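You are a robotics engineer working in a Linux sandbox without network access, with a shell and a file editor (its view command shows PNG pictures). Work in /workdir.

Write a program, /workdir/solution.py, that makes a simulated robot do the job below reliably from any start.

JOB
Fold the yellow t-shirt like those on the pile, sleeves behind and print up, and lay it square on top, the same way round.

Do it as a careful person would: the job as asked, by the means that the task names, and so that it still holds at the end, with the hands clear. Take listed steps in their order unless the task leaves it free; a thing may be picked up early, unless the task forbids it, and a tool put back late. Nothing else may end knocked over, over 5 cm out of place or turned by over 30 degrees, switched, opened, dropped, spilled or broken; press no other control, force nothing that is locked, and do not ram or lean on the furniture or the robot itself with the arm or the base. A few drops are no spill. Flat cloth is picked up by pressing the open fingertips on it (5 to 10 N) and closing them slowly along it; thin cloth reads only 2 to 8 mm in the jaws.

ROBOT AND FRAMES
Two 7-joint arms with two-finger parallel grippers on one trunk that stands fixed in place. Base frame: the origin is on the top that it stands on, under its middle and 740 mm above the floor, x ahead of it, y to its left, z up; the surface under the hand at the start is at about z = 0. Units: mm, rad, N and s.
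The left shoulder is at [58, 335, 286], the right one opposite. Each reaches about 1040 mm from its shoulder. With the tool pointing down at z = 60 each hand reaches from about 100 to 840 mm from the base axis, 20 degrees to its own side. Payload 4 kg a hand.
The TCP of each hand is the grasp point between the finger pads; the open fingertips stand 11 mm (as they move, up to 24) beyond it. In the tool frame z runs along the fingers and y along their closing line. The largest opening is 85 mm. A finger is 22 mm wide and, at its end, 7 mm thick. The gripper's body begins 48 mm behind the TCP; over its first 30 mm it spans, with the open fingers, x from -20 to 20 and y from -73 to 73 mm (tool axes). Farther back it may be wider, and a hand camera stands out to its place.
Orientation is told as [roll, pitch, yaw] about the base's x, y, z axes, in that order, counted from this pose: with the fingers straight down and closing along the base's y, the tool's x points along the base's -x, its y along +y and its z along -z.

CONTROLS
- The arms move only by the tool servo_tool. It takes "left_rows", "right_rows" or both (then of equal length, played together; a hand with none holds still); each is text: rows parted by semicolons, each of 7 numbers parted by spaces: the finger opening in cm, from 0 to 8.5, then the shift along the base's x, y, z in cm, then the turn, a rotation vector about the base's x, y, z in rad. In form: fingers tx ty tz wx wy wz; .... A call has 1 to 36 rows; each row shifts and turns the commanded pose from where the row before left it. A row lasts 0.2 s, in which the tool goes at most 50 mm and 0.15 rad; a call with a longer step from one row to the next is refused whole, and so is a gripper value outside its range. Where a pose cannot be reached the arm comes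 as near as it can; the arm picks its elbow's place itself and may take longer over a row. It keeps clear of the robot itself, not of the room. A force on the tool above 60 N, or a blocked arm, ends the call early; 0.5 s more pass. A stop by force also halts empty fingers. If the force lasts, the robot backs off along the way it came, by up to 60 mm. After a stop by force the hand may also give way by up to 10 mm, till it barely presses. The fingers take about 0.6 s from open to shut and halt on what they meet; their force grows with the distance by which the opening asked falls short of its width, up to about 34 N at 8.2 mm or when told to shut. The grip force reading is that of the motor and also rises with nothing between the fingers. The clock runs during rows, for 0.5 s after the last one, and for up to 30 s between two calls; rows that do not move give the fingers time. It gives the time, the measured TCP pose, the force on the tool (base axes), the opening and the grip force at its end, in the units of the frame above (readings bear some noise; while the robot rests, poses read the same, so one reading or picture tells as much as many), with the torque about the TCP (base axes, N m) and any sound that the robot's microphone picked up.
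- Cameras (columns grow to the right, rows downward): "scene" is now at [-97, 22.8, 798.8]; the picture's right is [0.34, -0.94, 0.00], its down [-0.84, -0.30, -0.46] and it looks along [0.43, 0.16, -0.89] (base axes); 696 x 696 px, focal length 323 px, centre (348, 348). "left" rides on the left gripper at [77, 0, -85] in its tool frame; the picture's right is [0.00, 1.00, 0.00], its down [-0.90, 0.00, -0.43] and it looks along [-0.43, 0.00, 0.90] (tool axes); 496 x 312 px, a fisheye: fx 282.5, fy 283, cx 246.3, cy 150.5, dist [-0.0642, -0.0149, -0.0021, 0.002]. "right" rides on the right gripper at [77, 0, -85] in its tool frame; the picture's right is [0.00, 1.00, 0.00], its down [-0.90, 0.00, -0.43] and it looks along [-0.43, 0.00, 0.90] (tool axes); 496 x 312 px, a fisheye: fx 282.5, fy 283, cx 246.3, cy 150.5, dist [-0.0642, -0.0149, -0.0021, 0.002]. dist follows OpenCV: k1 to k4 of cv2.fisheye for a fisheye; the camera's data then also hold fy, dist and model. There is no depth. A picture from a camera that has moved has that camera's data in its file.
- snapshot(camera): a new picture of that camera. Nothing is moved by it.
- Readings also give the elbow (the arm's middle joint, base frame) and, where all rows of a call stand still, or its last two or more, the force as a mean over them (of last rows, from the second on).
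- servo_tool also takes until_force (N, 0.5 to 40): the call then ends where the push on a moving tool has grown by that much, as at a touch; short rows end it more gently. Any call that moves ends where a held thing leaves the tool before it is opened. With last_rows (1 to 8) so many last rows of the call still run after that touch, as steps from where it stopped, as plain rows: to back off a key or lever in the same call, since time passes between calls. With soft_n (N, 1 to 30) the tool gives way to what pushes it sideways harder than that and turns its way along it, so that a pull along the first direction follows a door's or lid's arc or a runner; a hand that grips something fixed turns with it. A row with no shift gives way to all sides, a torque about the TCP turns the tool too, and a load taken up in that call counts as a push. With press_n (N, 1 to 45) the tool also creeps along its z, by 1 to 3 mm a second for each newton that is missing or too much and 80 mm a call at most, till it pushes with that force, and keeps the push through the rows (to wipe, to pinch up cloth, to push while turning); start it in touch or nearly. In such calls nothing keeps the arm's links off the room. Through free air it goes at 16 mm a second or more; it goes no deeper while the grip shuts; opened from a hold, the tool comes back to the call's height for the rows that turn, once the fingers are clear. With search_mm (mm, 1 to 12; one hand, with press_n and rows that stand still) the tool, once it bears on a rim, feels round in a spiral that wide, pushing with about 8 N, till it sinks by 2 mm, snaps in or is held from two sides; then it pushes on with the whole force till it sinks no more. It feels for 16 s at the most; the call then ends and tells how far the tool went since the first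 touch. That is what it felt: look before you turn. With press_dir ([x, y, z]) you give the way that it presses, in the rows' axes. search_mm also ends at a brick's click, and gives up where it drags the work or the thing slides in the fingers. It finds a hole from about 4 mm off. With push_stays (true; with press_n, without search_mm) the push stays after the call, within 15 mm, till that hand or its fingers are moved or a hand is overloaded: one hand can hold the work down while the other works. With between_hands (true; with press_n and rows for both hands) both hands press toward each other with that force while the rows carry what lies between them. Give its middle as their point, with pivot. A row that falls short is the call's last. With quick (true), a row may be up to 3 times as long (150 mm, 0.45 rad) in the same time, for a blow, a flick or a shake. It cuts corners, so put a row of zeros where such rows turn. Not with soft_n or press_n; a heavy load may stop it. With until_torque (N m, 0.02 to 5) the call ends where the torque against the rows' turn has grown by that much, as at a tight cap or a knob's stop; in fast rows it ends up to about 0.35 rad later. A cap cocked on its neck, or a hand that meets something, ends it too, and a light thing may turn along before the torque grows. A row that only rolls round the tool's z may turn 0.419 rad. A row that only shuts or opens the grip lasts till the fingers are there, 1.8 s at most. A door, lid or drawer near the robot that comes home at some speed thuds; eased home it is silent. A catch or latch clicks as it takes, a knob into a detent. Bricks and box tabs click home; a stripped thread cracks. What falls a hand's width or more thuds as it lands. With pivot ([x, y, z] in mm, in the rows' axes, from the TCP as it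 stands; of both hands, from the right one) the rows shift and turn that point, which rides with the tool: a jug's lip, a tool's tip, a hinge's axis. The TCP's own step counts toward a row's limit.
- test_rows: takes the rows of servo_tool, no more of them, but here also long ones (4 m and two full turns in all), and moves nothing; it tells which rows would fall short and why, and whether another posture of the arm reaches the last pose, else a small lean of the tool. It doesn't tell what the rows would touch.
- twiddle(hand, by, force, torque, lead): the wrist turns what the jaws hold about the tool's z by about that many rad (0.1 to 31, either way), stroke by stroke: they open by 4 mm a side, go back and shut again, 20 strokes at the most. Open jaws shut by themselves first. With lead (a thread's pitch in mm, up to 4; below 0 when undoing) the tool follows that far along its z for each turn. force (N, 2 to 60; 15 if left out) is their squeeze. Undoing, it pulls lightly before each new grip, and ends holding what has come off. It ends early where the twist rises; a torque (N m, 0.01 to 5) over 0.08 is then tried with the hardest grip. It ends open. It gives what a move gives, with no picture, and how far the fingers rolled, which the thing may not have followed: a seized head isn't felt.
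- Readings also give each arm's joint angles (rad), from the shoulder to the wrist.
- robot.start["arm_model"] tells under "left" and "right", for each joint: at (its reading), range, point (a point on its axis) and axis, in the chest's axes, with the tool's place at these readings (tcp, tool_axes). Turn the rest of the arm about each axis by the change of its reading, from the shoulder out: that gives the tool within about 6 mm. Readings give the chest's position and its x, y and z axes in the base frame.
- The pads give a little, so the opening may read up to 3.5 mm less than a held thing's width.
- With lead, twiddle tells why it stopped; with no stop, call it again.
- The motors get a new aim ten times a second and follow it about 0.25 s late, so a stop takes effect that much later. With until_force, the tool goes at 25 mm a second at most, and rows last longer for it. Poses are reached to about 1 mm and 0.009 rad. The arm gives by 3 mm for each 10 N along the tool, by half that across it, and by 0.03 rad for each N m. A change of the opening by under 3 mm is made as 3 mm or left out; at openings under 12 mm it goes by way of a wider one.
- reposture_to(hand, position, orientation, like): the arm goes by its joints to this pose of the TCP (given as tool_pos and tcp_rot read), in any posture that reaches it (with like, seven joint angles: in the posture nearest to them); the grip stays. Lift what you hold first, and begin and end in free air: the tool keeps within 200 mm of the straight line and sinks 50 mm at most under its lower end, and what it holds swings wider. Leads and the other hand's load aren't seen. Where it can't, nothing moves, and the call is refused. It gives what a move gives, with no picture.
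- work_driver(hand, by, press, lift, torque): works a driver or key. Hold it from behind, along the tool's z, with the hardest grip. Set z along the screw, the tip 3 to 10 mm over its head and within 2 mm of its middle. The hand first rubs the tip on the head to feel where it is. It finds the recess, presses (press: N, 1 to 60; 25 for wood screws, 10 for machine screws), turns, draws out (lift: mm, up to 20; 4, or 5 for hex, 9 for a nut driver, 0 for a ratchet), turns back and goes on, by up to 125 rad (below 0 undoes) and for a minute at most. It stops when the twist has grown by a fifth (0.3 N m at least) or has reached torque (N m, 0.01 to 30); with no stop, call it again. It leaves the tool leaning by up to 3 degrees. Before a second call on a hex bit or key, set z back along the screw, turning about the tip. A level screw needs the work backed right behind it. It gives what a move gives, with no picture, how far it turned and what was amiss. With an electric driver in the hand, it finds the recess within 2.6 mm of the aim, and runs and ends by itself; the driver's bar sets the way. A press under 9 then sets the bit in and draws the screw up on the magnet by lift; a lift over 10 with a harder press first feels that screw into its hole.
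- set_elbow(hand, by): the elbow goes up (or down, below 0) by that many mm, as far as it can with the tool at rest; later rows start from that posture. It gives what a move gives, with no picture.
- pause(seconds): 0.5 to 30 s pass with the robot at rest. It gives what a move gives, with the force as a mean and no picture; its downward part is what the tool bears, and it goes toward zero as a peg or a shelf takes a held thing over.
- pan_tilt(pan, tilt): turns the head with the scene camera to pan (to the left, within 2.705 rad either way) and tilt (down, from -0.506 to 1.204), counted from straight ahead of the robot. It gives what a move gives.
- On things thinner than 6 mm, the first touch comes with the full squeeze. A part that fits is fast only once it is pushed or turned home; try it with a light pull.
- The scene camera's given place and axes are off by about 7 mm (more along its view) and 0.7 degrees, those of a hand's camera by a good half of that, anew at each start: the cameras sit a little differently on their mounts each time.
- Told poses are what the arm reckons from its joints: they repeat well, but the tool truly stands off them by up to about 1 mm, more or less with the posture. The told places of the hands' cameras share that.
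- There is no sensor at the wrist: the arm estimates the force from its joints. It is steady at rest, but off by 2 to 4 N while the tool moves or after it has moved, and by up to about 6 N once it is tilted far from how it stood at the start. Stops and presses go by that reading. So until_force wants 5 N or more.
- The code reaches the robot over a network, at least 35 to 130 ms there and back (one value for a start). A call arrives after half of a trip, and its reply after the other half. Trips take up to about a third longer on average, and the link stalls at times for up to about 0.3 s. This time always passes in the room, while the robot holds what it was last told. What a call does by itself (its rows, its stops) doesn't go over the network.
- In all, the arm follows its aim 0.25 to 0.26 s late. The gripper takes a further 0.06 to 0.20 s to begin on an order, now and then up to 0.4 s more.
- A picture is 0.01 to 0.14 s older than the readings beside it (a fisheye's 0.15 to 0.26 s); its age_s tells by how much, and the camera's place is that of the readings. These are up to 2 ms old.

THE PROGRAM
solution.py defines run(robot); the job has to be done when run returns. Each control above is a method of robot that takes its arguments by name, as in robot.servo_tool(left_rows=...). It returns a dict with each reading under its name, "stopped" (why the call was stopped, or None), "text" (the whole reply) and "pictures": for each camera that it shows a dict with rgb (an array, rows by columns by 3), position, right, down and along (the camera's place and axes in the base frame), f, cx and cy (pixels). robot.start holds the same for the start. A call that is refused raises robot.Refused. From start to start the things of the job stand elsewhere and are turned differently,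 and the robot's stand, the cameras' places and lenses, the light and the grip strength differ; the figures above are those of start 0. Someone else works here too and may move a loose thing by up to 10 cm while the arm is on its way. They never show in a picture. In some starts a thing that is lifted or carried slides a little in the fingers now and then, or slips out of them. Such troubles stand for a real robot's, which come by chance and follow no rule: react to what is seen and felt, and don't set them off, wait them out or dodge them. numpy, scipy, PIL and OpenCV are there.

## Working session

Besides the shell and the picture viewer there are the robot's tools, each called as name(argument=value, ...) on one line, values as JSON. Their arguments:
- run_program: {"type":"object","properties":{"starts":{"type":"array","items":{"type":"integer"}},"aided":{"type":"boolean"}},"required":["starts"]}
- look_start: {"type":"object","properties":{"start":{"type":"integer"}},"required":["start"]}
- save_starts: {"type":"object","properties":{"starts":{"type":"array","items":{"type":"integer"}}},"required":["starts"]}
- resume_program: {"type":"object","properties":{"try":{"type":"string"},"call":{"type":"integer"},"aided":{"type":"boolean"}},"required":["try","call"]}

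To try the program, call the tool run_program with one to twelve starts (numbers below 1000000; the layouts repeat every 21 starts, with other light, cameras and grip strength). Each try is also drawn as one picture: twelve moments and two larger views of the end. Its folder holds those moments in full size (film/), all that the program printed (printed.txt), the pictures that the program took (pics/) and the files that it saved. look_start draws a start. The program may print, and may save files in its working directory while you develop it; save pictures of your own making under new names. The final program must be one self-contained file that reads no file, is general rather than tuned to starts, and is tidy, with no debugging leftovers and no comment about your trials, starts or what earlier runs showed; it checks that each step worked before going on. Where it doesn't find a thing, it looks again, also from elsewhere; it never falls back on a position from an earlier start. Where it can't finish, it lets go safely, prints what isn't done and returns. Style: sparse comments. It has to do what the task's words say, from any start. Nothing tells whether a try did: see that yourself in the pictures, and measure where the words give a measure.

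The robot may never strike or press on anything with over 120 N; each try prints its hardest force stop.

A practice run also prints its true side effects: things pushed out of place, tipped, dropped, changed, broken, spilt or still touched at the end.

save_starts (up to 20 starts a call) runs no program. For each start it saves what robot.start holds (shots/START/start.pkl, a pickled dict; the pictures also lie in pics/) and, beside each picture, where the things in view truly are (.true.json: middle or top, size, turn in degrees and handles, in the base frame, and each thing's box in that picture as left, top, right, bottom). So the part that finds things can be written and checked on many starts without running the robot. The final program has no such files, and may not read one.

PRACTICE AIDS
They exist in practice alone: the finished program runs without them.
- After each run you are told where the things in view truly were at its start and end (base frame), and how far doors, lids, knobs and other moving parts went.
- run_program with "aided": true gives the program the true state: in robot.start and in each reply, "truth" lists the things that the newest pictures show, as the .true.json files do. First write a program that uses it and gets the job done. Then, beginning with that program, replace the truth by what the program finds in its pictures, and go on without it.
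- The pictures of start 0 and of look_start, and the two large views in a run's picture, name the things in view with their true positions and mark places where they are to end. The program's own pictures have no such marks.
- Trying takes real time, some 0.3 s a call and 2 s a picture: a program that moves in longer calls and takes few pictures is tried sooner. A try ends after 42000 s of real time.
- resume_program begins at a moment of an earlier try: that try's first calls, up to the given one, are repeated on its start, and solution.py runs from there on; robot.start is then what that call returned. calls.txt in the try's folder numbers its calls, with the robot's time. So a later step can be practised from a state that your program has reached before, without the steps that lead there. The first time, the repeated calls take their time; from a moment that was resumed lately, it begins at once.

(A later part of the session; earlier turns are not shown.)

run_program(starts=[8,29,50], aided=true)

```text
start 8: the program ran to its end; ended at 215 s after 109 calls; force stops 0; side effects: none; picture: runs/036_start8/film.png
truly, at the start (base frame, mm): yellow souvenir t-shirt middle [226.0, -253.0, 26.0], its own corners (two of the hem, then the upper outer ends) [[242.0, -263.0, 1.0], [219.0, -200.0, 1.0], [204.0, -161.0, 5.0], [278.0, -337.0, 1.0]], the middle of its top edge [246.0, -140.0, 1.0], 24% lying open; cord bracelet bundle middle [520.0, -560.0, 17.0], turned -84.0 degrees; cord bracelet bundle middle [520.0, -720.0, 17.0], turned -98.0 degrees
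truly, at the end (base frame, mm): yellow souvenir t-shirt middle [376.0, -181.0, 12.0], its own corners (two of the hem, then the upper outer ends) [[423.0, -214.0, 2.0], [254.0, -77.0, 2.0], [246.0, -11.0, 8.0], [512.0, -371.0, 1.0]], the middle of its top edge [468.0, -130.0, 2.0], 46% lying open; cord bracelet bundle middle [520.0, -560.0, 17.0], turned -84.0 degrees; cord bracelet bundle middle [520.0, -720.0, 17.0], turned -98.0 degrees; folded yellow t-shirt middle [67.0, -543.0, 31.0], turned -108.0 degrees; folded yellow t-shirt middle [66.0, -541.0, 10.0], turned -111.0 degrees

start 29: the program ran to its end; ended at 230 s after 111 calls; force stops 0; side effects: none; picture: runs/036_start29/film.png
truly, at the start (base frame, mm): yellow souvenir t-shirt middle [226.0, -253.0, 26.0], its own corners (two of the hem, then the upper outer ends) [[242.0, -263.0, 1.0], [219.0, -200.0, 1.0], [204.0, -161.0, 5.0], [278.0, -337.0, 1.0]], the middle of its top edge [246.0, -140.0, 1.0], 24% lying open; cord bracelet bundle middle [520.0, -560.0, 17.0], turned -84.0 degrees; cord bracelet bundle middle [520.0, -720.0, 17.0], turned -98.0 degrees
truly, at the end (base frame, mm): yellow souvenir t-shirt middle [387.0, -186.0, 17.0], its own corners (two of the hem, then the upper outer ends) [[355.0, -174.0, 2.0], [273.0, -65.0, 2.0], [275.0, -21.0, 14.0], [511.0, -389.0, 1.0]], the middle of its top edge [465.0, -147.0, 2.0], 40% lying open; cord bracelet bundle middle [520.0, -560.0, 17.0], turned -84.0 degrees; cord bracelet bundle middle [520.0, -720.0, 17.0], turned -98.0 degrees; folded yellow t-shirt middle [77.0, -538.0, 31.0], turned -106.0 degrees; folded yellow t-shirt middle [76.0, -540.0, 10.0], turned -107.0 degrees

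start 50: the program ran to its end; ended at 258 s after 125 calls; force stops 0; side effects: none; picture: runs/036_start50/film.png
truly, at the start (base frame, mm): yellow souvenir t-shirt middle [226.0, -253.0, 26.0], its own corners (two of the hem, then the upper outer ends) [[242.0, -263.0, 1.0], [219.0, -200.0, 1.0], [204.0, -161.0, 5.0], [278.0, -337.0, 1.0]], the middle of its top edge [246.0, -140.0, 1.0], 24% lying open; cord bracelet bundle middle [520.0, -560.0, 17.0], turned -84.0 degrees; cord bracelet bundle middle [520.0, -720.0, 17.0], turned -98.0 degrees; folded yellow t-shirt middle [71.0, -543.0, 31.0], turned -106.0 degrees
truly, at the end (base frame, mm): yellow souvenir t-shirt middle [375.0, -144.0, 13.0], its own corners (two of the hem, then the upper outer ends) [[406.0, -175.0, 1.0], [207.0, -87.0, 2.0], [336.0, 58.0, 1.0], [488.0, -331.0, 1.0]], the middle of its top edge [403.0, -121.0, 2.0], 45% lying open; cord bracelet bundle middle [520.0, -560.0, 17.0], turned -84.0 degrees; cord bracelet bundle middle [520.0, -720.0, 17.0], turned -98.0 degrees; folded yellow t-shirt middle [75.0, -535.0, 31.0], turned -107.0 degrees; folded yellow t-shirt middle [73.0, -535.0, 10.0], turned -110.0 degrees
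```

```bash
cd /workdir; for d in $(ls -d runs/* | tail -3); do echo "#### $d"; grep -v 'test:' $d/log.txt | grep 'SHOVE\|true\|STOP\|!!\|WAY\|[0-9] [lr]:.*w8' | sed -n '4,16p' | cut -c1-170; done
```

```text
#### runs/036_start29
WAY [array([143.4, -43.9]), array([ 35.1, 114.8])] cpu 0.6
   true top [71.0, -543.0, 31.0] -106.0 low [67.0, -551.0, 10.0] -109.0
WAY [array([173. , -49.6]), array([ 33.1, 115.4])] cpu 0.5
== SHOVE [ -33.3 -511.2] [173.  -49.6] call 38
  [41] t=80.2 (155) 4 r:[ -86 -517   -3] y2.0 q7 2.2 l[0.1 0.1] el2 w85.2 F3 
  [42] t=85.1 (160) 11 r:[   4 -541    0] y1.6 q7 1.7 l[-0.1  0.2] el50 w85.2 F3 STOPPED stopped in row 8 (right hand): the force on the tool changed by as much as was as
  [43] t=87.2 (161) 4 r:[ -25 -532  110] y1.7 q7 1.6 l[-0.1  0.2] el35 w85.2 F2 
== SHOVE [  35.1 -525.6] [105.9 -30.4] call 52
  [55] t=110.1 (176) 5 r:[ -27 -528   -1] y1.7 q7 1.4 l[-0.4  0.2] el115 w85.2 F3 
  [56] t=116.4 (183) 7 r:[ 117 -569    0] y1.1 q7 1.5 l[0.  0.1] el24 w85.9 F12 
  [57] t=117.8 (184) 4 r:[  88 -562  107] y1.2 q7 1.3 l[-0.   0.1] el23 w85.2 F1 
== SHOVE [ 220.4 -674.1] [ 31.6 110.2] call 64
  [67] t=137.7 (198) 4 r:[ 208 -715   -5] y-0.6 q7 -0.0 l[0.1 0.4] el88 w85.2 F2 
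#### runs/036_start50
WAY [array([144.2, -41.3]), array([ 41.3, 144.2])] cpu 0.5
   true top [71.0, -543.0, 31.0] -106.0 low [67.0, -551.0, 10.0] -109.0
WAY [array([143.4, -43.9]), array([ 43.9, 143.4])] cpu 0.5
== SHOVE [ -34.3 -508.5] [143.4 -43.9] call 43
  [46] t=89.0 (154) 4 r:[ -87 -513   -3] y2.0 q7 2.4 l[0.1 0.1] el22 w85.0 F2 
  [47] t=93.1 (159) 11 r:[ -16 -534   -1] y1.6 q7 2.1 l[-0.   0.1] el44 w85.0 F2 STOPPED stopped in row 6 (right hand): the force on the tool changed by as much as was as
  [48] t=94.7 (159) 4 r:[ -46 -525  108] y1.8 q7 1.8 l[-0.   0.1] el40 w85.0 F1 
== SHOVE [  14.4 -518.2] [ 96.2 -29.4] call 58
  [61] t=119.2 (175) 5 r:[ -33 -525   -3] y1.7 q7 2.4 l[0.1 0.1] el9 w85.0 F2 
  [62] t=122.9 (179) 12 r:[  21 -539    3] y1.5 q7 1.7 l[-0.2  0.2] el121 w85.0 F2 STOPPED stopped in row 8 (right hand): the force on the tool changed by as much as was 
  [63] t=124.3 (180) 4 r:[  -9 -529  112] y1.6 q7 1.6 l[-0.2  0.2] el112 w85.0 F1 
== SHOVE [  54.1 -531.3] [ 56.2 -17.2] call 71
  [74] t=148.6 (195) 4 r:[  -8 -532   -1] y1.6 q7 1.3 l[-0.2  0.2] el70 w85.0 F2 
#### runs/036_start8
WAY [array([143.4, -43.9]), array([ 35.1, 114.8])] cpu 0.5
WAY [array([143.4, -43.9]), array([ 35.1, 114.8])] cpu 0.4
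== SHOVE [ -34.4 -514.7] [143.4 -43.9] call 35
  [38] t=72.2 (136) 4 r:[ -88 -520   -3] y1.9 q7 2.4 l[0.1 0.1] el25 w85.2 F2 
  [39] t=78.2 (143) 8 r:[  29 -553    0] y1.4 q7 1.9 l[0.  0.1] el46 w85.2 F1 STOPPED stopped in row 6 (right hand): the force on the tool changed by as much as was asked
  [40] t=79.6 (144) 4 r:[   0 -544  110] y1.6 q7 1.7 l[0.  0.1] el39 w85.2 F2 
== SHOVE [  61.2 -538.7] [ 49.3 -15.1] call 50
  [53] t=102.6 (160) 4 r:[   2 -541   -2] y1.5 q7 1.6 l[-0.1  0.2] el52 w85.2 F1 
  [54] t=106.9 (165) 8 r:[  88 -567   -1] y1.2 q7 1.5 l[0.  0.1] el20 w86.4 F10 
  [55] t=108.3 (166) 4 r:[  60 -559  106] y1.3 q7 1.4 l[-0.   0.1] el20 w85.2 F1 
== SHOVE [ 197.4 -679.1] [ 34.4 112.4] call 62
  [65] t=128.1 (178) 4 r:[ 184 -720   -5] y-0.6 q7 -0.0 l[0.1 0.4] el83 w85.2 F2 
  [66] t=135.0 (185) 7 r:[ 231 -569   -4] y-0.9 q7 -0.0 l[0.1 0.5] el70 w85.2 F1 
```

```bash
cd /workdir && ls /tmp/src_035 && cp /tmp/src_035/*.py src/ && cat build.sh && grep -n "tries" src/e_job.py src/d_cloth.py && wc -l src/*.py
```

```text
a_geom.py
b_room.py
c_arms.py
d_cloth.py
e_job.py
#!/bin/bash
# build.sh [final] : concatenates src/*.py (+ dev/spy.py and optional extra files) into solution.py
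cd /workdir
if [ "$1" = final ]; then cat src/*.py > solution.py; else cat src/*.py dev/spy.py "$@" > solution.py; fi
python3 -m py_compile solution.py && wc -l solution.py
src/e_job.py:18:        self.hem_tries = self.rumpled_lays = self.toss_tries = self.take_off_tries = self.stack_tries = 0
src/e_job.py:220:        self.toss_tries += 1
src/e_job.py:223:                 + self.random.normal() * 0.04 * np.clip(self.toss_tries - 3, 0, 6) for i, grip in grips.items()}
src/e_job.py:227:                 if norm(rim[a] - rim[b]) > 300 and not (held[a] and held[b]) and self.toss_tries % 6]
src/e_job.py:256:        self.hem_tries += 1
src/e_job.py:257:        if options[0][0] < 1.3 * (future + layout.hem_lay_cost()).min() + 12 * self.hem_tries:
src/e_job.py:269:        if frame and not cloth.face_up and cloth.flat_frame(*hem, max(1, 0.6 + 0.2 * self.hem_tries)):
src/e_job.py:271:                self.hem_tries = self.rumpled_lays = self.toss_tries = 0
src/e_job.py:277:        elif hem and self.hem_tries:
src/e_job.py:282:        self.hem_tries = self.rumpled_lays = 0
src/e_job.py:447:        self.laid_at, self.take_off_tries = self.room.pile, 0
src/e_job.py:458:        spots = np.roll([(55, 80), (-55, 80), (0, 40), (55, -20), (-55, -20)], -self.take_off_tries, 0)
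src/e_job.py:460:        self.take_off_tries += 1
src/e_job.py:464:            self.laid_at = place if self.take_off_tries < 4 else None
src/e_job.py:480:        for tries in itertools.count():
src/e_job.py:487:            if tries == 4:
src/e_job.py:541:        if self.stack(*self.fold(cloth, frame)) < 1 + 0.05 * min(self.stack_tries, 4):
src/e_job.py:544:        self.stack_tries += 1
  398 src/a_geom.py
  156 src/b_room.py
  548 src/c_arms.py
  241 src/d_cloth.py
  580 src/e_job.py
 1923 total
```

```bash
cd /workdir && cat src/e_job.py
```

```text
# ---------------------------------------------------------------- the job

ROUNDS, LAST_START, TIME_ALLOWED = 125, 3600.0, 4600.0
TROUBLES = Setback, ValueError, IndexError, cv2.error


class Job:
    def __init__(self, robot):
        self.arms = Arms(robot)
        self.scenes = [self.arms.picture("scene", robot.start)]
        self.scene_shift = np.zeros(3)
        self.room = Room(self.scenes)
        self.arms.settle_in(self.room)
        self.layout = self.spot_cost = self.planned_for = self.laid_at = None
        self.random = np.random.default_rng(0)
        self.hem_tries = self.rumpled_lays = self.toss_tries = self.take_off_tries = self.stack_tries = 0
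        self.fair_cost, self.drift = np.inf, np.zeros(2)
        self.last_held, self.pile_places = [], []

    # ------------------------------------------------------------ looking

    def scene(self):
        picture = self.arms.picture("scene")
        return dict(picture, position=picture["position"] + self.scene_shift)

    def viewpoints(self, points, lacking, need, height, taken):
        """Hand poses that show the most of these points, best first."""
        options = []
        aim = points.mean(0)
        for hand in HANDS:
            x, y, turn, lean = grid(np.arange(-280, 281, 70), np.arange(-280, 281, 70),
                                    np.arange(-1.2, 1.3, 0.6), np.arange(-0.25, 1, 0.25)).T
            tips = aim + np.c_[x, y]
            out = azimuth(hand, tips)
            poses = np.c_[lifted(tips, height - 115), out + turn, way(out) * lean[:, None], np.full(len(x), 85)]
            balls = arm_balls(hand, poses)
            waiting = arm_balls(OTHER[hand], self.arms.home[OTHER[hand]])
            cost = self.room.pose_cost(hand, poses, balls) + clash_cost(balls, waiting, BALL_RADII + 25)
            poses, cost = poses[cost < 3], cost[cost < 3]
            axes, mount = np.stack(tool_axes(poses), 1)[:, None], self.arms.mount[hand]
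            camera = dict(mount, **{name: mount[name] @ axes for name in ("right", "down", "along")},
                          position=poses[:, None, :3] + mount["position"] @ axes)
            spots = lifted(points, 10)
            shown = sharpness(camera, spots) * in_sight(camera, *project(camera, spots))
            gain = ((shown > need * 1.1) + 0.4 * np.minimum(shown / need, 1.6)) @ lacking / lacking.sum()
            score = gain - 0.04 * cost - 0.05 * np.abs(poses[:, 3] - azimuth(hand, poses))
            for earlier_hand, earlier in taken:
                score -= 0.25 / len(taken) * (np.minimum(np.abs(poses[:, 3] - earlier[3]), 1)
                                              if earlier_hand == hand else 1.2)
                score -= (earlier_hand == hand) * (norm(poses[:, :2] - earlier[:2]) < 50)
            options += [(score[i], hand, poses[i]) for i in np.argsort(-score)[:3]]
        return [option[1:] for option in sorted(options, key=lambda option: -option[0])]

    def survey(self, wanted, z, height, most=5):
        """A top view in which the hands' cameras show the places that wanted(view) asks for."""
        view = TopView(self.room.low, self.room.high, z, 1.25)
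        view.on_felt = self.room.beyond_edge(view.xy).max(-1) < -4

        def add(camera, weight):
            fresh = view.add(camera, weight)
            if self.room.pile is not None:
                foot, eye = self.room.pile_outline(9), camera["position"]
                top = eye[:2] + (foot - eye[:2]) * (eye[2] - z) / (eye[2] - self.room.pile_top)
                view.behind_pile[fresh] = view.hull([*foot, *top])[fresh]

        self.arms.go_home()
        add(self.scene(), 0.2)
        need, taken = 170 / height, []
        while len(taken) < most:
            points = wanted(view)
            points = points[::1 + len(points) // 320]
            quality = view.read(view.quality, points)
            lacking = (quality < need * 0.9) + 3 * (quality < 0.01)
            if lacking.mean() < 0.03:
                break
            for hand, goal in self.viewpoints(points[lacking > 0], lacking[lacking > 0], need, height, taken):
                if taken and taken[-1][0] != hand:
                    self.arms.go_home()
                if not self.arms.move({hand: goal}, 20):
                    break
            else:
                break
            taken.append((hand, goal))
            add(self.arms.picture(hand), 1)
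        self.arms.go_home()
        return view

    def table_points(self, view):
        points = view.xy[::32, ::32].reshape(-1, 2)
        return points[self.room.beyond_edge(points).max(-1) < 0]

    def shirt_mask(self, view):
        cloth = opened(view.garments() & ~view.behind_pile, 4 / view.step)
        parts = pieces(cloth & (self.room.beyond_edge(view.xy).max(-1) < 60), 5000 / view.step ** 2)
        return ndimage.binary_fill_holes(parts[0]) if parts else None

    def see_shirt(self, height, z=4.0):
        def wanted(view):
            mask = self.shirt_mask(view)
            if mask is None:
                return self.table_points(view)
            gap = np.where(view.behind_pile, np.inf, view.distance(mask))
            points = np.vstack([view.xy[::14, ::14][np.abs(gap[::14, ::14]) < 20],
                                view.xy[::50, ::50][gap[::50, ::50] < 0]])
            return points[norm(points[:, None] - POSTS).min(1) > 72]

        view = self.survey(wanted, z, height, 4)
        mask = self.shirt_mask(view)
        if mask is None:
            raise Setback("the shirt is not in sight")
        return Cloth(view, mask)

    def see_pile(self):
        """Finds the pile, or finds it anew in case it was moved."""
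        known = self.room.pile

        def packs(view):
            return [pack for pack in find_packs(view) if pack[0] > 0.3
                    and (known is None or norm(pack[1].origin - known.origin) < 160)]

        def wanted(view):
            frame = next((pack[1] for pack in packs(view)), known)
            if frame is None:
                yellow = view.grown(view.yellow(), 40)[::16, ::16]
                return np.vstack([view.xy[::16, ::16][yellow], self.table_points(view)[::3]])
            return frame.world(grid(np.arange(-105, 106, 30), np.arange(-90, 161, 25)))

        view = self.survey(wanted, 2 * PACK_HEIGHT, 370, 3 if known else 6)
        found = packs(view)
        if found:
            self.room.note_pile(found[0][1], 2 * PACK_HEIGHT)
        return view if found else None

    def find_pile(self):
        view = self.see_pile() or self.see_pile()
        if view is None:
            raise Setback("no pile of folded shirts is in sight")
        return view

    def see_top(self, z, within):
        """A close view of the pile at this height, and the folded shirts in it whose print is near the pile's."""
        pile = self.room.pile
        around = pile.world(grid(np.arange(-120, 121, 30), np.arange(-100, 171, 30)))
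        view = self.survey(lambda _: around, z, 380, 3)
        return view, [pack for pack in find_packs(view) if norm(pack[1].origin - pile.origin) < within]

    def watch_pile(self):
        """Looks closely at the pile unless the scene camera shows it where it was."""
        place = self.room.pile.origin
        view = TopView(place - 260, place + 260, self.room.pile_top, 2)
        view.add(self.scene())
        if not any(norm(frame.origin - place) < 14 for _, frame, _ in find_packs(view)):
            self.see_pile()

    def take_bearings(self):
        """Finds the pile, and charts the room again with the scene camera set right by the hands' cameras."""
        close = self.find_pile()
        self.scenes.append(self.scene())
        far = TopView(self.room.low, self.room.high, close.z, close.step)
        for picture in self.scenes:
            far.add(picture)
        weight = ((close.quality > CLOSE) & (far.quality > 0))[::2, ::2].astype(np.float32)
        near_yellow, far_yellow = (view.yellow()[::2, ::2].astype(np.float32) * 2 - 1 for view in (close, far))
        fits = cv2.matchTemplate(far_yellow * (far.quality > 0)[::2, ::2], (near_yellow * weight)[16:-16, 16:-16],
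                                 cv2.TM_CCORR)
        self.scene_shift[:2] = (16 - np.array(cv2.minMaxLoc(fits)[3])) * 2 * close.step
        room = Room([dict(picture, position=picture["position"] + self.scene_shift) for picture in self.scenes])
        room.note_pile(self.room.pile, self.room.pile_top)
        self.room = room
        self.arms.settle_in(room)

    # ------------------------------------------------------------ spreading

    def times_held(self, place):
        """How many times running the cloth at this place has been taken up with two hands."""
        return max((times for where, times in self.last_held if norm(place - where) < 70), default=0)

    def act(self, groups, good=12.0, pace=1.0):
        """Carries out the best errand of the first group that has one within reach."""
        self.arms.go_home()
        for errands in groups:
            plan = choose_plan(self.arms, errands, good)
            if plan:
                self.last_held = [(route[-5][:2], self.times_held(grip.at) + 1 if len(plan.errand) == 2 else 0.1)
                                  for grip, route in plan.errand.values()]
                return carry_out(self.arms, plan, pace)
        raise Setback("the hands cannot get at the shirt")

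    def lay_options(self, grips, length, future, sides=None):
        """Ways to lift the cloth by these grips and draw it out, as (cost, grips by hand, sides, spot)."""
        options = []
        half = norm(grips[0].at - grips[-1].at) / 2
        for hands in itertools.permutations(HANDS, len(grips)):
            held = dict(zip(hands, grips))
            pick = (self.layout.pair_cost(held["left"].at, held["right"].at) if len(grips) == 2
                    else self.layout.hand_cost(hands[0], grips[0].at))
            for signs in [sides] if sides else [(1, -1), (-1, 1)][:len(grips)]:
                placed = dict(zip(hands, signs))
                cost = pick + future + self.layout.lay_cost(placed, half, length)
                options += [(cost[i], held, placed, self.layout.spots[i]) for i in self.layout.best_spots(cost, 3)]
        return sorted(options, key=lambda option: option[0])[:6]

    @staticmethod
    def hauls(centre, options, length):
        for cost, held, sides, spot in options:
            if cost < 150:
                bar = np.mean([grip.at for grip in held.values()], 0)
                yield cost, haul_errand(held, sides, (bar + centre) / 2, spot, length)

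    def both_ways(self, a, b):
        """Cost for places that are to be pinched next, with either hand at either of them."""
        ways = self.layout.either_way([a], [b])
        return self.layout.pinch_cost(a, b) + ways.min(0) + 0.6 * np.minimum(ways.max(0), 15)

    def tosses(self, cloth):
        """Groups of errands that open the shirt up by two of its corners, or else by one; fresh corners come first."""
        layout, f, rim = self.layout, self.layout.spots, cloth.rim
        self.toss_tries += 1
        grips = {i: Grip(rim[i], cloth.out[i], 26) for i in cloth.corners}
        merit = {i: cloth.slimness(i, 120) - 0.002 * layout.pinch_cost(grip.at)
                 + self.random.normal() * 0.04 * np.clip(self.toss_tries - 3, 0, 6) for i, grip in grips.items()}
        held = {i: self.times_held(rim[i]) for i in grips}
        tip = {i: merit[i] + cloth.slimness(i, 60) for i in grips if held[i] < 2}
        pairs = [(norm(rim[a] - rim[b]) / 125 + tip[a] + tip[b], a, b) for a, b in itertools.combinations(tip, 2)
                 if norm(rim[a] - rim[b]) > 300 and not (held[a] and held[b]) and self.toss_tries % 6]
        for _, a, b in sorted(pairs, reverse=True)[:3]:
            half = norm(rim[a] - rim[b]) / 2
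            future = (layout.cloth_cost(f, [(half, -25), (165, 320), (-165, 320), (-half, -25)])
                      + self.both_ways(f(-140, 285), f(140, 285)) + layout.fall_cost(f(0, 150)))
            yield self.hauls(cloth.centre, self.lay_options([grips[a], grips[b]], 340, future), 340)
        ranked = sorted(grips, key=lambda i: 0.5 * (held[i] > 0) - merit[i] - norm(rim[i] - cloth.centre) / 600)
        cramped = layout.pinch_cost(cloth.points) + cloth.view.read(cloth.gap, cloth.points) / 9
        roomiest = cloth.points[cramped.argmin()]
        for grip in [grips[i] for i in ranked[:5]] + [Grip(roomiest + (14, 0), (1, 0), strictness=0.3)]:
            yield self.draw_outs(cloth.centre, grip)

    def draw_outs(self, centre, grip):
        """Errands that lift the shirt by one hand and lay it out long."""
        layout, f = self.layout, self.layout.spots
        future = (layout.cloth_cost(f, [(35, -30), (115, 260), (70, 450), (-70, 450), (-115, 260), (-35, -30)])
                  + layout.pinch_cost(f(0, -10), f(0, 430)) + layout.fall_cost(f(0, 0), f(60, 250), f(-60, 250))
                  + sum(layout.either_way([f(0, 0)], [f(u, 410)]).min(0) for u in (-50, 50)))
        return self.hauls(centre, self.lay_options([grip], 450, future), 450)

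    def hem_lays(self, cloth, hem, width):
        """Groups of errands that lay the shirt flat and face down for folding, or else let the hands change sides."""
        layout, f = self.layout, self.layout.spots
        grips = [Grip(hem(u, cloth.reach(hem, u=u, side=-1)), -hem.v, 26, strictness=4)
                 for u in np.array([1, -1]) * (width / 2 - HEM_HOLD)]
        half = norm(grips[0].at - grips[1].at) / 2
        again = self.both_ways(f(-half, 0), f(half, 0))
        future = self.spot_cost - self.spot_cost.min() + 0.3 * again
        options = self.lay_options(grips, HEM_HANG, future, (-1, 1) if cloth.face_up else (1, -1))
        self.hem_tries += 1
        if options[0][0] < 1.3 * (future + layout.hem_lay_cost()).min() + 12 * self.hem_tries:
            yield self.hauls(cloth.centre, options, HEM_HANG)
        future = layout.cloth_cost(f, OUTLINE - (0, 20)) + 2 * again
        yield self.hauls(cloth.centre, self.lay_options(grips, HEM_HANG, future), HEM_HANG)

    def shun(self, frame, cost):
        self.spot_cost = self.spot_cost + cost * self.layout.near(Frame(frame(0, 20), frame.angle), 50)

    def spread(self, cloth):
        """The shirt's frame if it is ready for folding; else takes a step toward that."""
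        hem = cloth.hem()
        frame = hem and cloth.flat_frame(*hem, 1.7)
        if frame and not cloth.face_up and cloth.flat_frame(*hem, max(1, 0.6 + 0.2 * self.hem_tries)):
            if self.rehearse(cloth, frame, self.fair_cost) < self.fair_cost:
                self.hem_tries = self.rumpled_lays = self.toss_tries = 0
                return frame
            self.shun(frame, 12)
            self.fair_cost += 8
        if frame:
            self.rumpled_lays = 0
        elif hem and self.hem_tries:
            self.shun(hem[0], 4)
            self.rumpled_lays += 0.5 if cloth.flat_frame(*hem, 3) else 1
        if hem and self.rumpled_lays < 2:
< truncated lines 281-285 >
...---------------------------------------------------------- folding

    def folds(self, moves, z):
        """Errands that take each (grip, end) over with one hand."""
        errands = []
        for hands in itertools.permutations(HANDS):
            errand = {hand: (grip, fold_route(grip, end, z)) for hand, (grip, end) in zip(hands, moves)}
            errands.append((self.layout.pair_cost(errand["left"][0].at, errand["right"][0].at), errand))
        return sorted(errands, key=lambda errand: errand[0])

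    def side_folds(self, cloth, frame, side, further=0.0):
        low = cloth.reach(frame, u=side * 135, side=-1) + 20 + further
        hem, sleeve = (side * cloth.reach(frame, v=v, side=side) for v in (low, 305))
        # A tucked sleeve pays out on the way, and drawing it a little toward the hem brings the shoulder in.
        sleeve_line = SLEEVE_LINE + 3 + 2 * side + np.clip(0.2 * (sleeve - 205), -5, 4)
        moves, depth = [], 28 + further
        for u, v, line, down in ((hem, low, HEM_LINE, 0), (sleeve, 305, sleeve_line, 9)):
            grip = Grip(frame(side * u, v), frame.u * side, depth, strictness=4, overrun=30)
            moves.append((grip, frame(side * (2 * line - u + depth), v - down)))
        return self.folds(moves, 10)

    def half_folds(self, cloth, frame, further=0.0):
        across = cloth.sides(frame, [45])[:, 0] + np.array([1, -1]) * (14 + further)
        hem = cloth.lower_edge(frame, across + (8, -8))
        return self.folds([(Grip(frame(u, v), -frame.v, 33, strictness=8, overrun=24, tilt=0.06),
                            frame(u - across.mean(), HEM_GOAL + hem.mean() - v)) for u, v in zip(across, hem)], 16)

    def stackings(self, packet, frame, further=0.0):
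        """Errands that take the packet by its fold, turn it over and draw it onto the pile."""
        layout, pile, top = self.layout, self.room.pile, self.room.pile_top
        fold = packet.lower_edge(frame, (-50, 0, 50)).mean()
        target = Frame(pile.world((0, PACK_HOLD + further + (fold - HALF_FOLD) / 2) - self.drift), pile.angle)

        def grip(u):
            edge = np.clip(packet.reach(frame, u=u, side=-1), fold - 10, fold + 10)
            return Grip(frame(u, edge - 3), -frame.v, fold + further + 35 - edge, strictness=10, tilt=0.12, bulk=4.4)

        errands = []
        for hands, half in itertools.product(itertools.permutations(HANDS), CORNER_U + np.array([0, 8, -7])):
            grips, sides = dict(zip(hands, (grip(-half), grip(half)))), dict(zip(hands, (1, -1)))
            cost = (layout.pair_cost(*(frame(-sides[hand] * CORNER_U, fold + 28) for hand in HANDS))
                    + layout.pair_cost(*(target(sides[hand] * CORNER_U, 0) for hand in HANDS)))
            haul = haul_errand(grips, sides, frame(0, 390), target, LENGTH - 6 - fold - further, top, 5, 26, firm=5)
            errands.append((cost + abs(half - CORNER_U) / 3, haul))
        errands.sort(key=lambda errand: errand[0])
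        return [errand for errand in errands if errand[0] < errands[0][0] + 15]

    def rehearse(self, cloth, frame, limit):
        """The cost of all that is to follow with the shirt lying here; endless if it is over the limit."""
        def strip(low):
            corners = [(-HEM_LINE - 3, low), (HEM_LINE + 3, low), (SLEEVE_LINE + 3, 420), (-SLEEVE_LINE - 3, 420)]
            return Cloth(cloth.view, cloth.view.polygon(frame.world(corners)))

        cost = self.layout.place_cost(frame)
        for errands in (self.half_folds(strip(0), frame), self.stackings(strip(HALF_FOLD), frame),
                        self.side_folds(cloth, frame, -1), self.side_folds(cloth, frame, 1)):
            plan = choose_plan(self.arms, errands, 7, min(limit - cost, 150))
            if plan is None:
                return np.inf
            cost += plan.cost
        return cost

    def choose_spots(self):
        """Rehearses the folding at the likeliest spots and notes what it costs at each; returns whether any will do."""
        self.arms.go_home()
        self.planned_for, self.layout = None, Layout(self.room)
        layout, view = self.layout, TopView(self.room.low, self.room.high, 0, 1.25)
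        if layout.pile_cost(self.room.pile).min() > 60:
            return False
        frames = Frame(layout.spots(0, -20), layout.spots.angle)
        rough = layout.hem_lay_cost() + layout.place_cost(frames) + layout.folding_cost(frames)
        self.spot_cost = np.full(len(rough), np.inf)
        for i in layout.best_spots(rough, 14, 90):
            shirt = Cloth(view, view.polygon(frames[i].world(OUTLINE)))
            self.spot_cost[i] = self.rehearse(shirt, frames[i], self.spot_cost.min() + 15)
        self.fair_cost = 1.2 * self.spot_cost.min() + 18
        if self.fair_cost < np.inf:
            self.planned_for = self.room.pile
        return self.planned_for is not None

    @staticmethod
    def check_crease(cloth, frame, side):
        heights = np.arange(40, 390, 40)
        misses = side * cloth.sides(frame, heights)[int(side > 0)] - crease_line(heights)
        if ((misses < -17) | (misses > np.where(heights < HALF_FOLD, 21, 17))).sum() > 1:
            raise Setback("a side did not fold straight")

    @staticmethod
    def check_strip(cloth, frame):
        heights = np.arange(40, 390, 40)
        low, high = cloth.sides(frame, heights)
        misses = high - low - 2 * crease_line(heights)
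        if np.sort(np.abs(misses))[-2] > 34 or not 161 < np.median((high - low)[heights > HALF_FOLD]) < 204:
            raise Setback("the sides did not fold to the pile's width")

    def insist(self, errands, cloth, *args, pace=1.0):
        """Carries out a step of the folding; after a miss it looks again and reaches further into the cloth."""
        for further in (0, 5, 10):
            try:
                return self.act([errands(cloth, *args, further)], 5, pace)
            except Miss:
                cloth = self.see_shirt(450)
        raise Setback("the fingers get no hold of the shirt")

    def fold(self, cloth, frame):
        """Folds the sides and then the lower half onto the back; returns the packet and its frame."""
        self.insist(self.side_folds, cloth, frame, -1)
        cloth = self.see_shirt(450)
        frame, _ = cloth.fit(frame, outline_marks(SLEEVE_LINE, HALF_WIDTH))
        self.check_crease(cloth, frame, -1)
        self.insist(self.side_folds, cloth, frame, 1)
        cloth = self.see_shirt(450)
        frame = cloth.strip_frame(frame)
        self.check_strip(cloth, frame)
        self.insist(self.half_folds, cloth, frame)
        packet = self.see_shirt(400, 10)
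        if np.abs(packet.lower_edge(frame, (-50, 0, 50)) - HALF_FOLD).max() > 24:
            raise Setback("the lower half did not fold straight")
        return packet, frame

    # ------------------------------------------------------------ stacking

    def fault(self, before):
        """By what share of the allowance the shirt on the pile misses being neat; notes where it lies."""
        pile = self.room.pile
        view, packs = self.see_top(self.room.pile_top + 20, 120)
        if not packs:
            return np.inf
        _, rough, print_width = packs[0]
        neck = find_neck(view, Frame(rough.origin, pile.angle))
        own = self.laid_at = Frame(rough.origin, heading(neck - rough.origin))
        rim = Cloth(view, view.footprint(own.origin)).rim
        beyond_pile = own.local(rim[before.read(before.distance(before.footprint(pile.origin)), rim) > 6])
        return max((np.abs(beyond_pile - (0, 22)) - (88, 118)).max(initial=0) / 16,
                   self.room.pile_gap(rim).max() / 22,
                   (np.abs(pile.local(own.origin) - (0, 6)) / (16, 25)).max(),
                   (np.abs(pile.local(neck) - PACK_OUTLINE[-1]) / 22).max(),
                   abs(wrap(own.angle - pile.angle)) / 0.17,
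                   (2 * PRINT_RADIUS - print_width) / 13)

    def pat(self):
        """Presses the shirt on the pile smooth with open fingertips."""
        arms, pile = self.arms, self.room.pile
        spots = pile.world([(-42, -30), (42, -30), (42, 30), (-42, 30), (-42, 90), (42, 90)])
        hand = min(HANDS, key=lambda hand: self.layout.hand_cost(hand, spots).sum())
        turns, leans = np.meshgrid(np.arange(-1.6, 1.7, 0.4), np.flatnonzero(norm(LEANS) < 0.45))
        for xy in spots:
            poses = np.array([pose(xy, self.room.pile_top + 20, azimuth(hand, xy) + turn, 45, lean)
                              for turn, lean in zip(turns.flat, LEANS[leans.flat])])
            balls = arm_balls(hand, poses)
            cost = self.room.pose_cost(hand, poses, balls) + clash_cost(balls, arms.balls(OTHER[hand]))
            cost += 3 * norm(poses[:, 4:6]) + 0.3 * np.abs(turns.flat)
            low = poses[cost.argmin()]
            high = low + np.eye(7)[2] * 55
            if cost.min() < 8 and not arms.move({hand: high}, 20):
                if not arms.follow({hand: low[None]}, slack=20):
                    arms.play({hand: [[4.5, 0, 0, 0, 0, 0, 0]] * 5}, press_n=12, press_dir=[0, 0, -1])
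                arms.follow({hand: high[None]})

    def stack(self, packet, frame):
        """Lays the packet on the pile; returns how far it is from neat."""
        before = self.find_pile()
        self.laid_at, self.take_off_tries = self.room.pile, 0
        self.insist(self.stackings, packet, frame, pace=0.55)
        fault = self.fault(before)
        if fault > 1.35:
            return fault
        self.pat()
        return self.fault(before)

    def take_off(self):
        """Takes the shirt from the pile back to the table."""
        place, self.laid_at = self.laid_at, None
        spots = np.roll([(55, 80), (-55, 80), (0, 40), (55, -20), (-55, -20)], -self.take_off_tries, 0)
        grips = [Grip(place(u, v + 26), place.v, 26, self.room.pile_top, 0.3, bulk=1.2) for u, v in spots]
        self.take_off_tries += 1
        try:
            self.act(self.draw_outs(self.room.pile(0, 36), grip) for grip in grips)
        except Setback:
            self.laid_at = place if self.take_off_tries < 4 else None
            raise

    # ------------------------------------------------------------ a pile that only one hand reaches

    def follow_print(self):
        """Notes the pile where its uppermost print now is."""
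        room = self.room
        packs = self.see_top(room.pile_top + 10, 150)[1]
        if packs:
            room.note_pile(Frame(packs[0][1].origin, room.pile.angle), room.pile_top)
        else:
            self.find_pile()

    def slide_pile(self, goal, slack):
        """Slides the pile along the axes of this frame till it is seen to lie in it."""
        for tries in itertools.count():
            middle = self.room.pile.world(PACK_MIDDLE)
            lacking = PACK_MIDDLE - goal.local(middle)
            axis = np.abs(lacking).argmax()
            shift = (goal.u, goal.v)[axis] * lacking[axis]
            if norm(shift) < slack:
                return
            if tries == 4:
                raise Setback("the pile does not slide as it should")
            shove(self.arms, middle - unit(shift) * PACK_HALF[axis], shift)
            self.room.note_pile(self.room.pile.shifted(0.6 * shift), self.room.pile_top)
            self.follow_print()

    def fetch_pile(self):
        """Slides the pile into reach of both hands, or first takes the shirt out of its way."""
        room, legs = self.room, self.layout.way_into_reach()
        if legs is None or len(self.pile_places) > 4:
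            raise Stuck("there is no room to fold it within reach of the pile")
        shifts = np.cumsum([(0, 0), *legs], 0)
        cloth, swept = self.see_shirt(420), np.vstack(room.pile_outline(20) + shifts[:, None])
        if (cloth.mask & cloth.view.hull(swept)).any():
            room.keep_free(swept)
            return self.act(self.tosses(cloth))
        room.keep_free()
        places = [room.pile.shifted(shift) for shift in shifts]
        for place, goal in zip(places, places[1:]):
            self.pile_places.append(place)
            self.slide_pile(goal, 25)

    def put_pile_back(self):
        """Slides the pile back the way it was fetched."""
        if self.pile_places:
            was = self.room.pile.origin
            self.follow_print()
            offset = np.clip(self.room.pile.origin - was, -22, 22)
            while self.pile_places:
                self.slide_pile(self.pile_places.pop().shifted(offset), 20)

    # ------------------------------------------------------------ the whole

    def step(self):
        """Looks at the shirt and takes the job on from how it lies; returns whether it is done."""
        self.watch_pile()
        outdated = self.planned_for is None or norm(self.planned_for.origin - self.room.pile.origin) > 35
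        if outdated and self.laid_at is None and not self.choose_spots():
            return self.fetch_pile()
        try:
            cloth = self.see_shirt(420)
        except Setback:
            if self.laid_at is not None:
                return self.take_off()
            try:
                cloth = self.see_shirt(520)
            except Setback as lost:
                raise Stuck(str(lost)) from None
        self.laid_at = None
        frame = self.spread(cloth)
        if frame is None:
            return False
        # Should this attempt fail, the next is rather made at another spot, and aimed against the drift of this one.
        self.shun(frame, 8)
        if self.stack(*self.fold(cloth, frame)) < 1 + 0.05 * min(self.stack_tries, 4):
            return True
        self.drift += np.clip(self.room.pile.local(self.laid_at(0, 40)) - (0, 44), -18, 18) * (0.35, 0.6)
        self.stack_tries += 1
        if self.arms.reading["time"] > LAST_START:
            raise Stuck("it lies there, but not square")
        print("The shirt does not lie square on the pile; folding it anew.")
        return self.take_off()

    def do(self):
        self.take_bearings()
        trouble = "it would not lie flat"
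        for _ in range(ROUNDS):
            try:
                if self.step():
                    return
            except (*TROUBLES, self.arms.robot.Refused) as setback:
                trouble = str(setback)
                print(f"Trying again: {trouble}")
                self.arms.let_go()
            if self.arms.reading["time"] > TIME_ALLOWED:
                break
        raise Stuck(trouble)


def run(robot):
    failures = Stuck, *TROUBLES, robot.Refused
    try:
        job = Job(robot)
    except failures as reason:
        print(f"The shirt is not folded: {reason}")
        return
    for work, lack in ((job.do, "The shirt is not neatly folded on the pile"),
                       (job.put_pile_back, "The pile is not back in its place")):
        try:
            work()
        except failures as reason:
            with contextlib.suppress(robot.Refused):
                job.arms.let_go()
            print(f"{lack}: {reason}")
```

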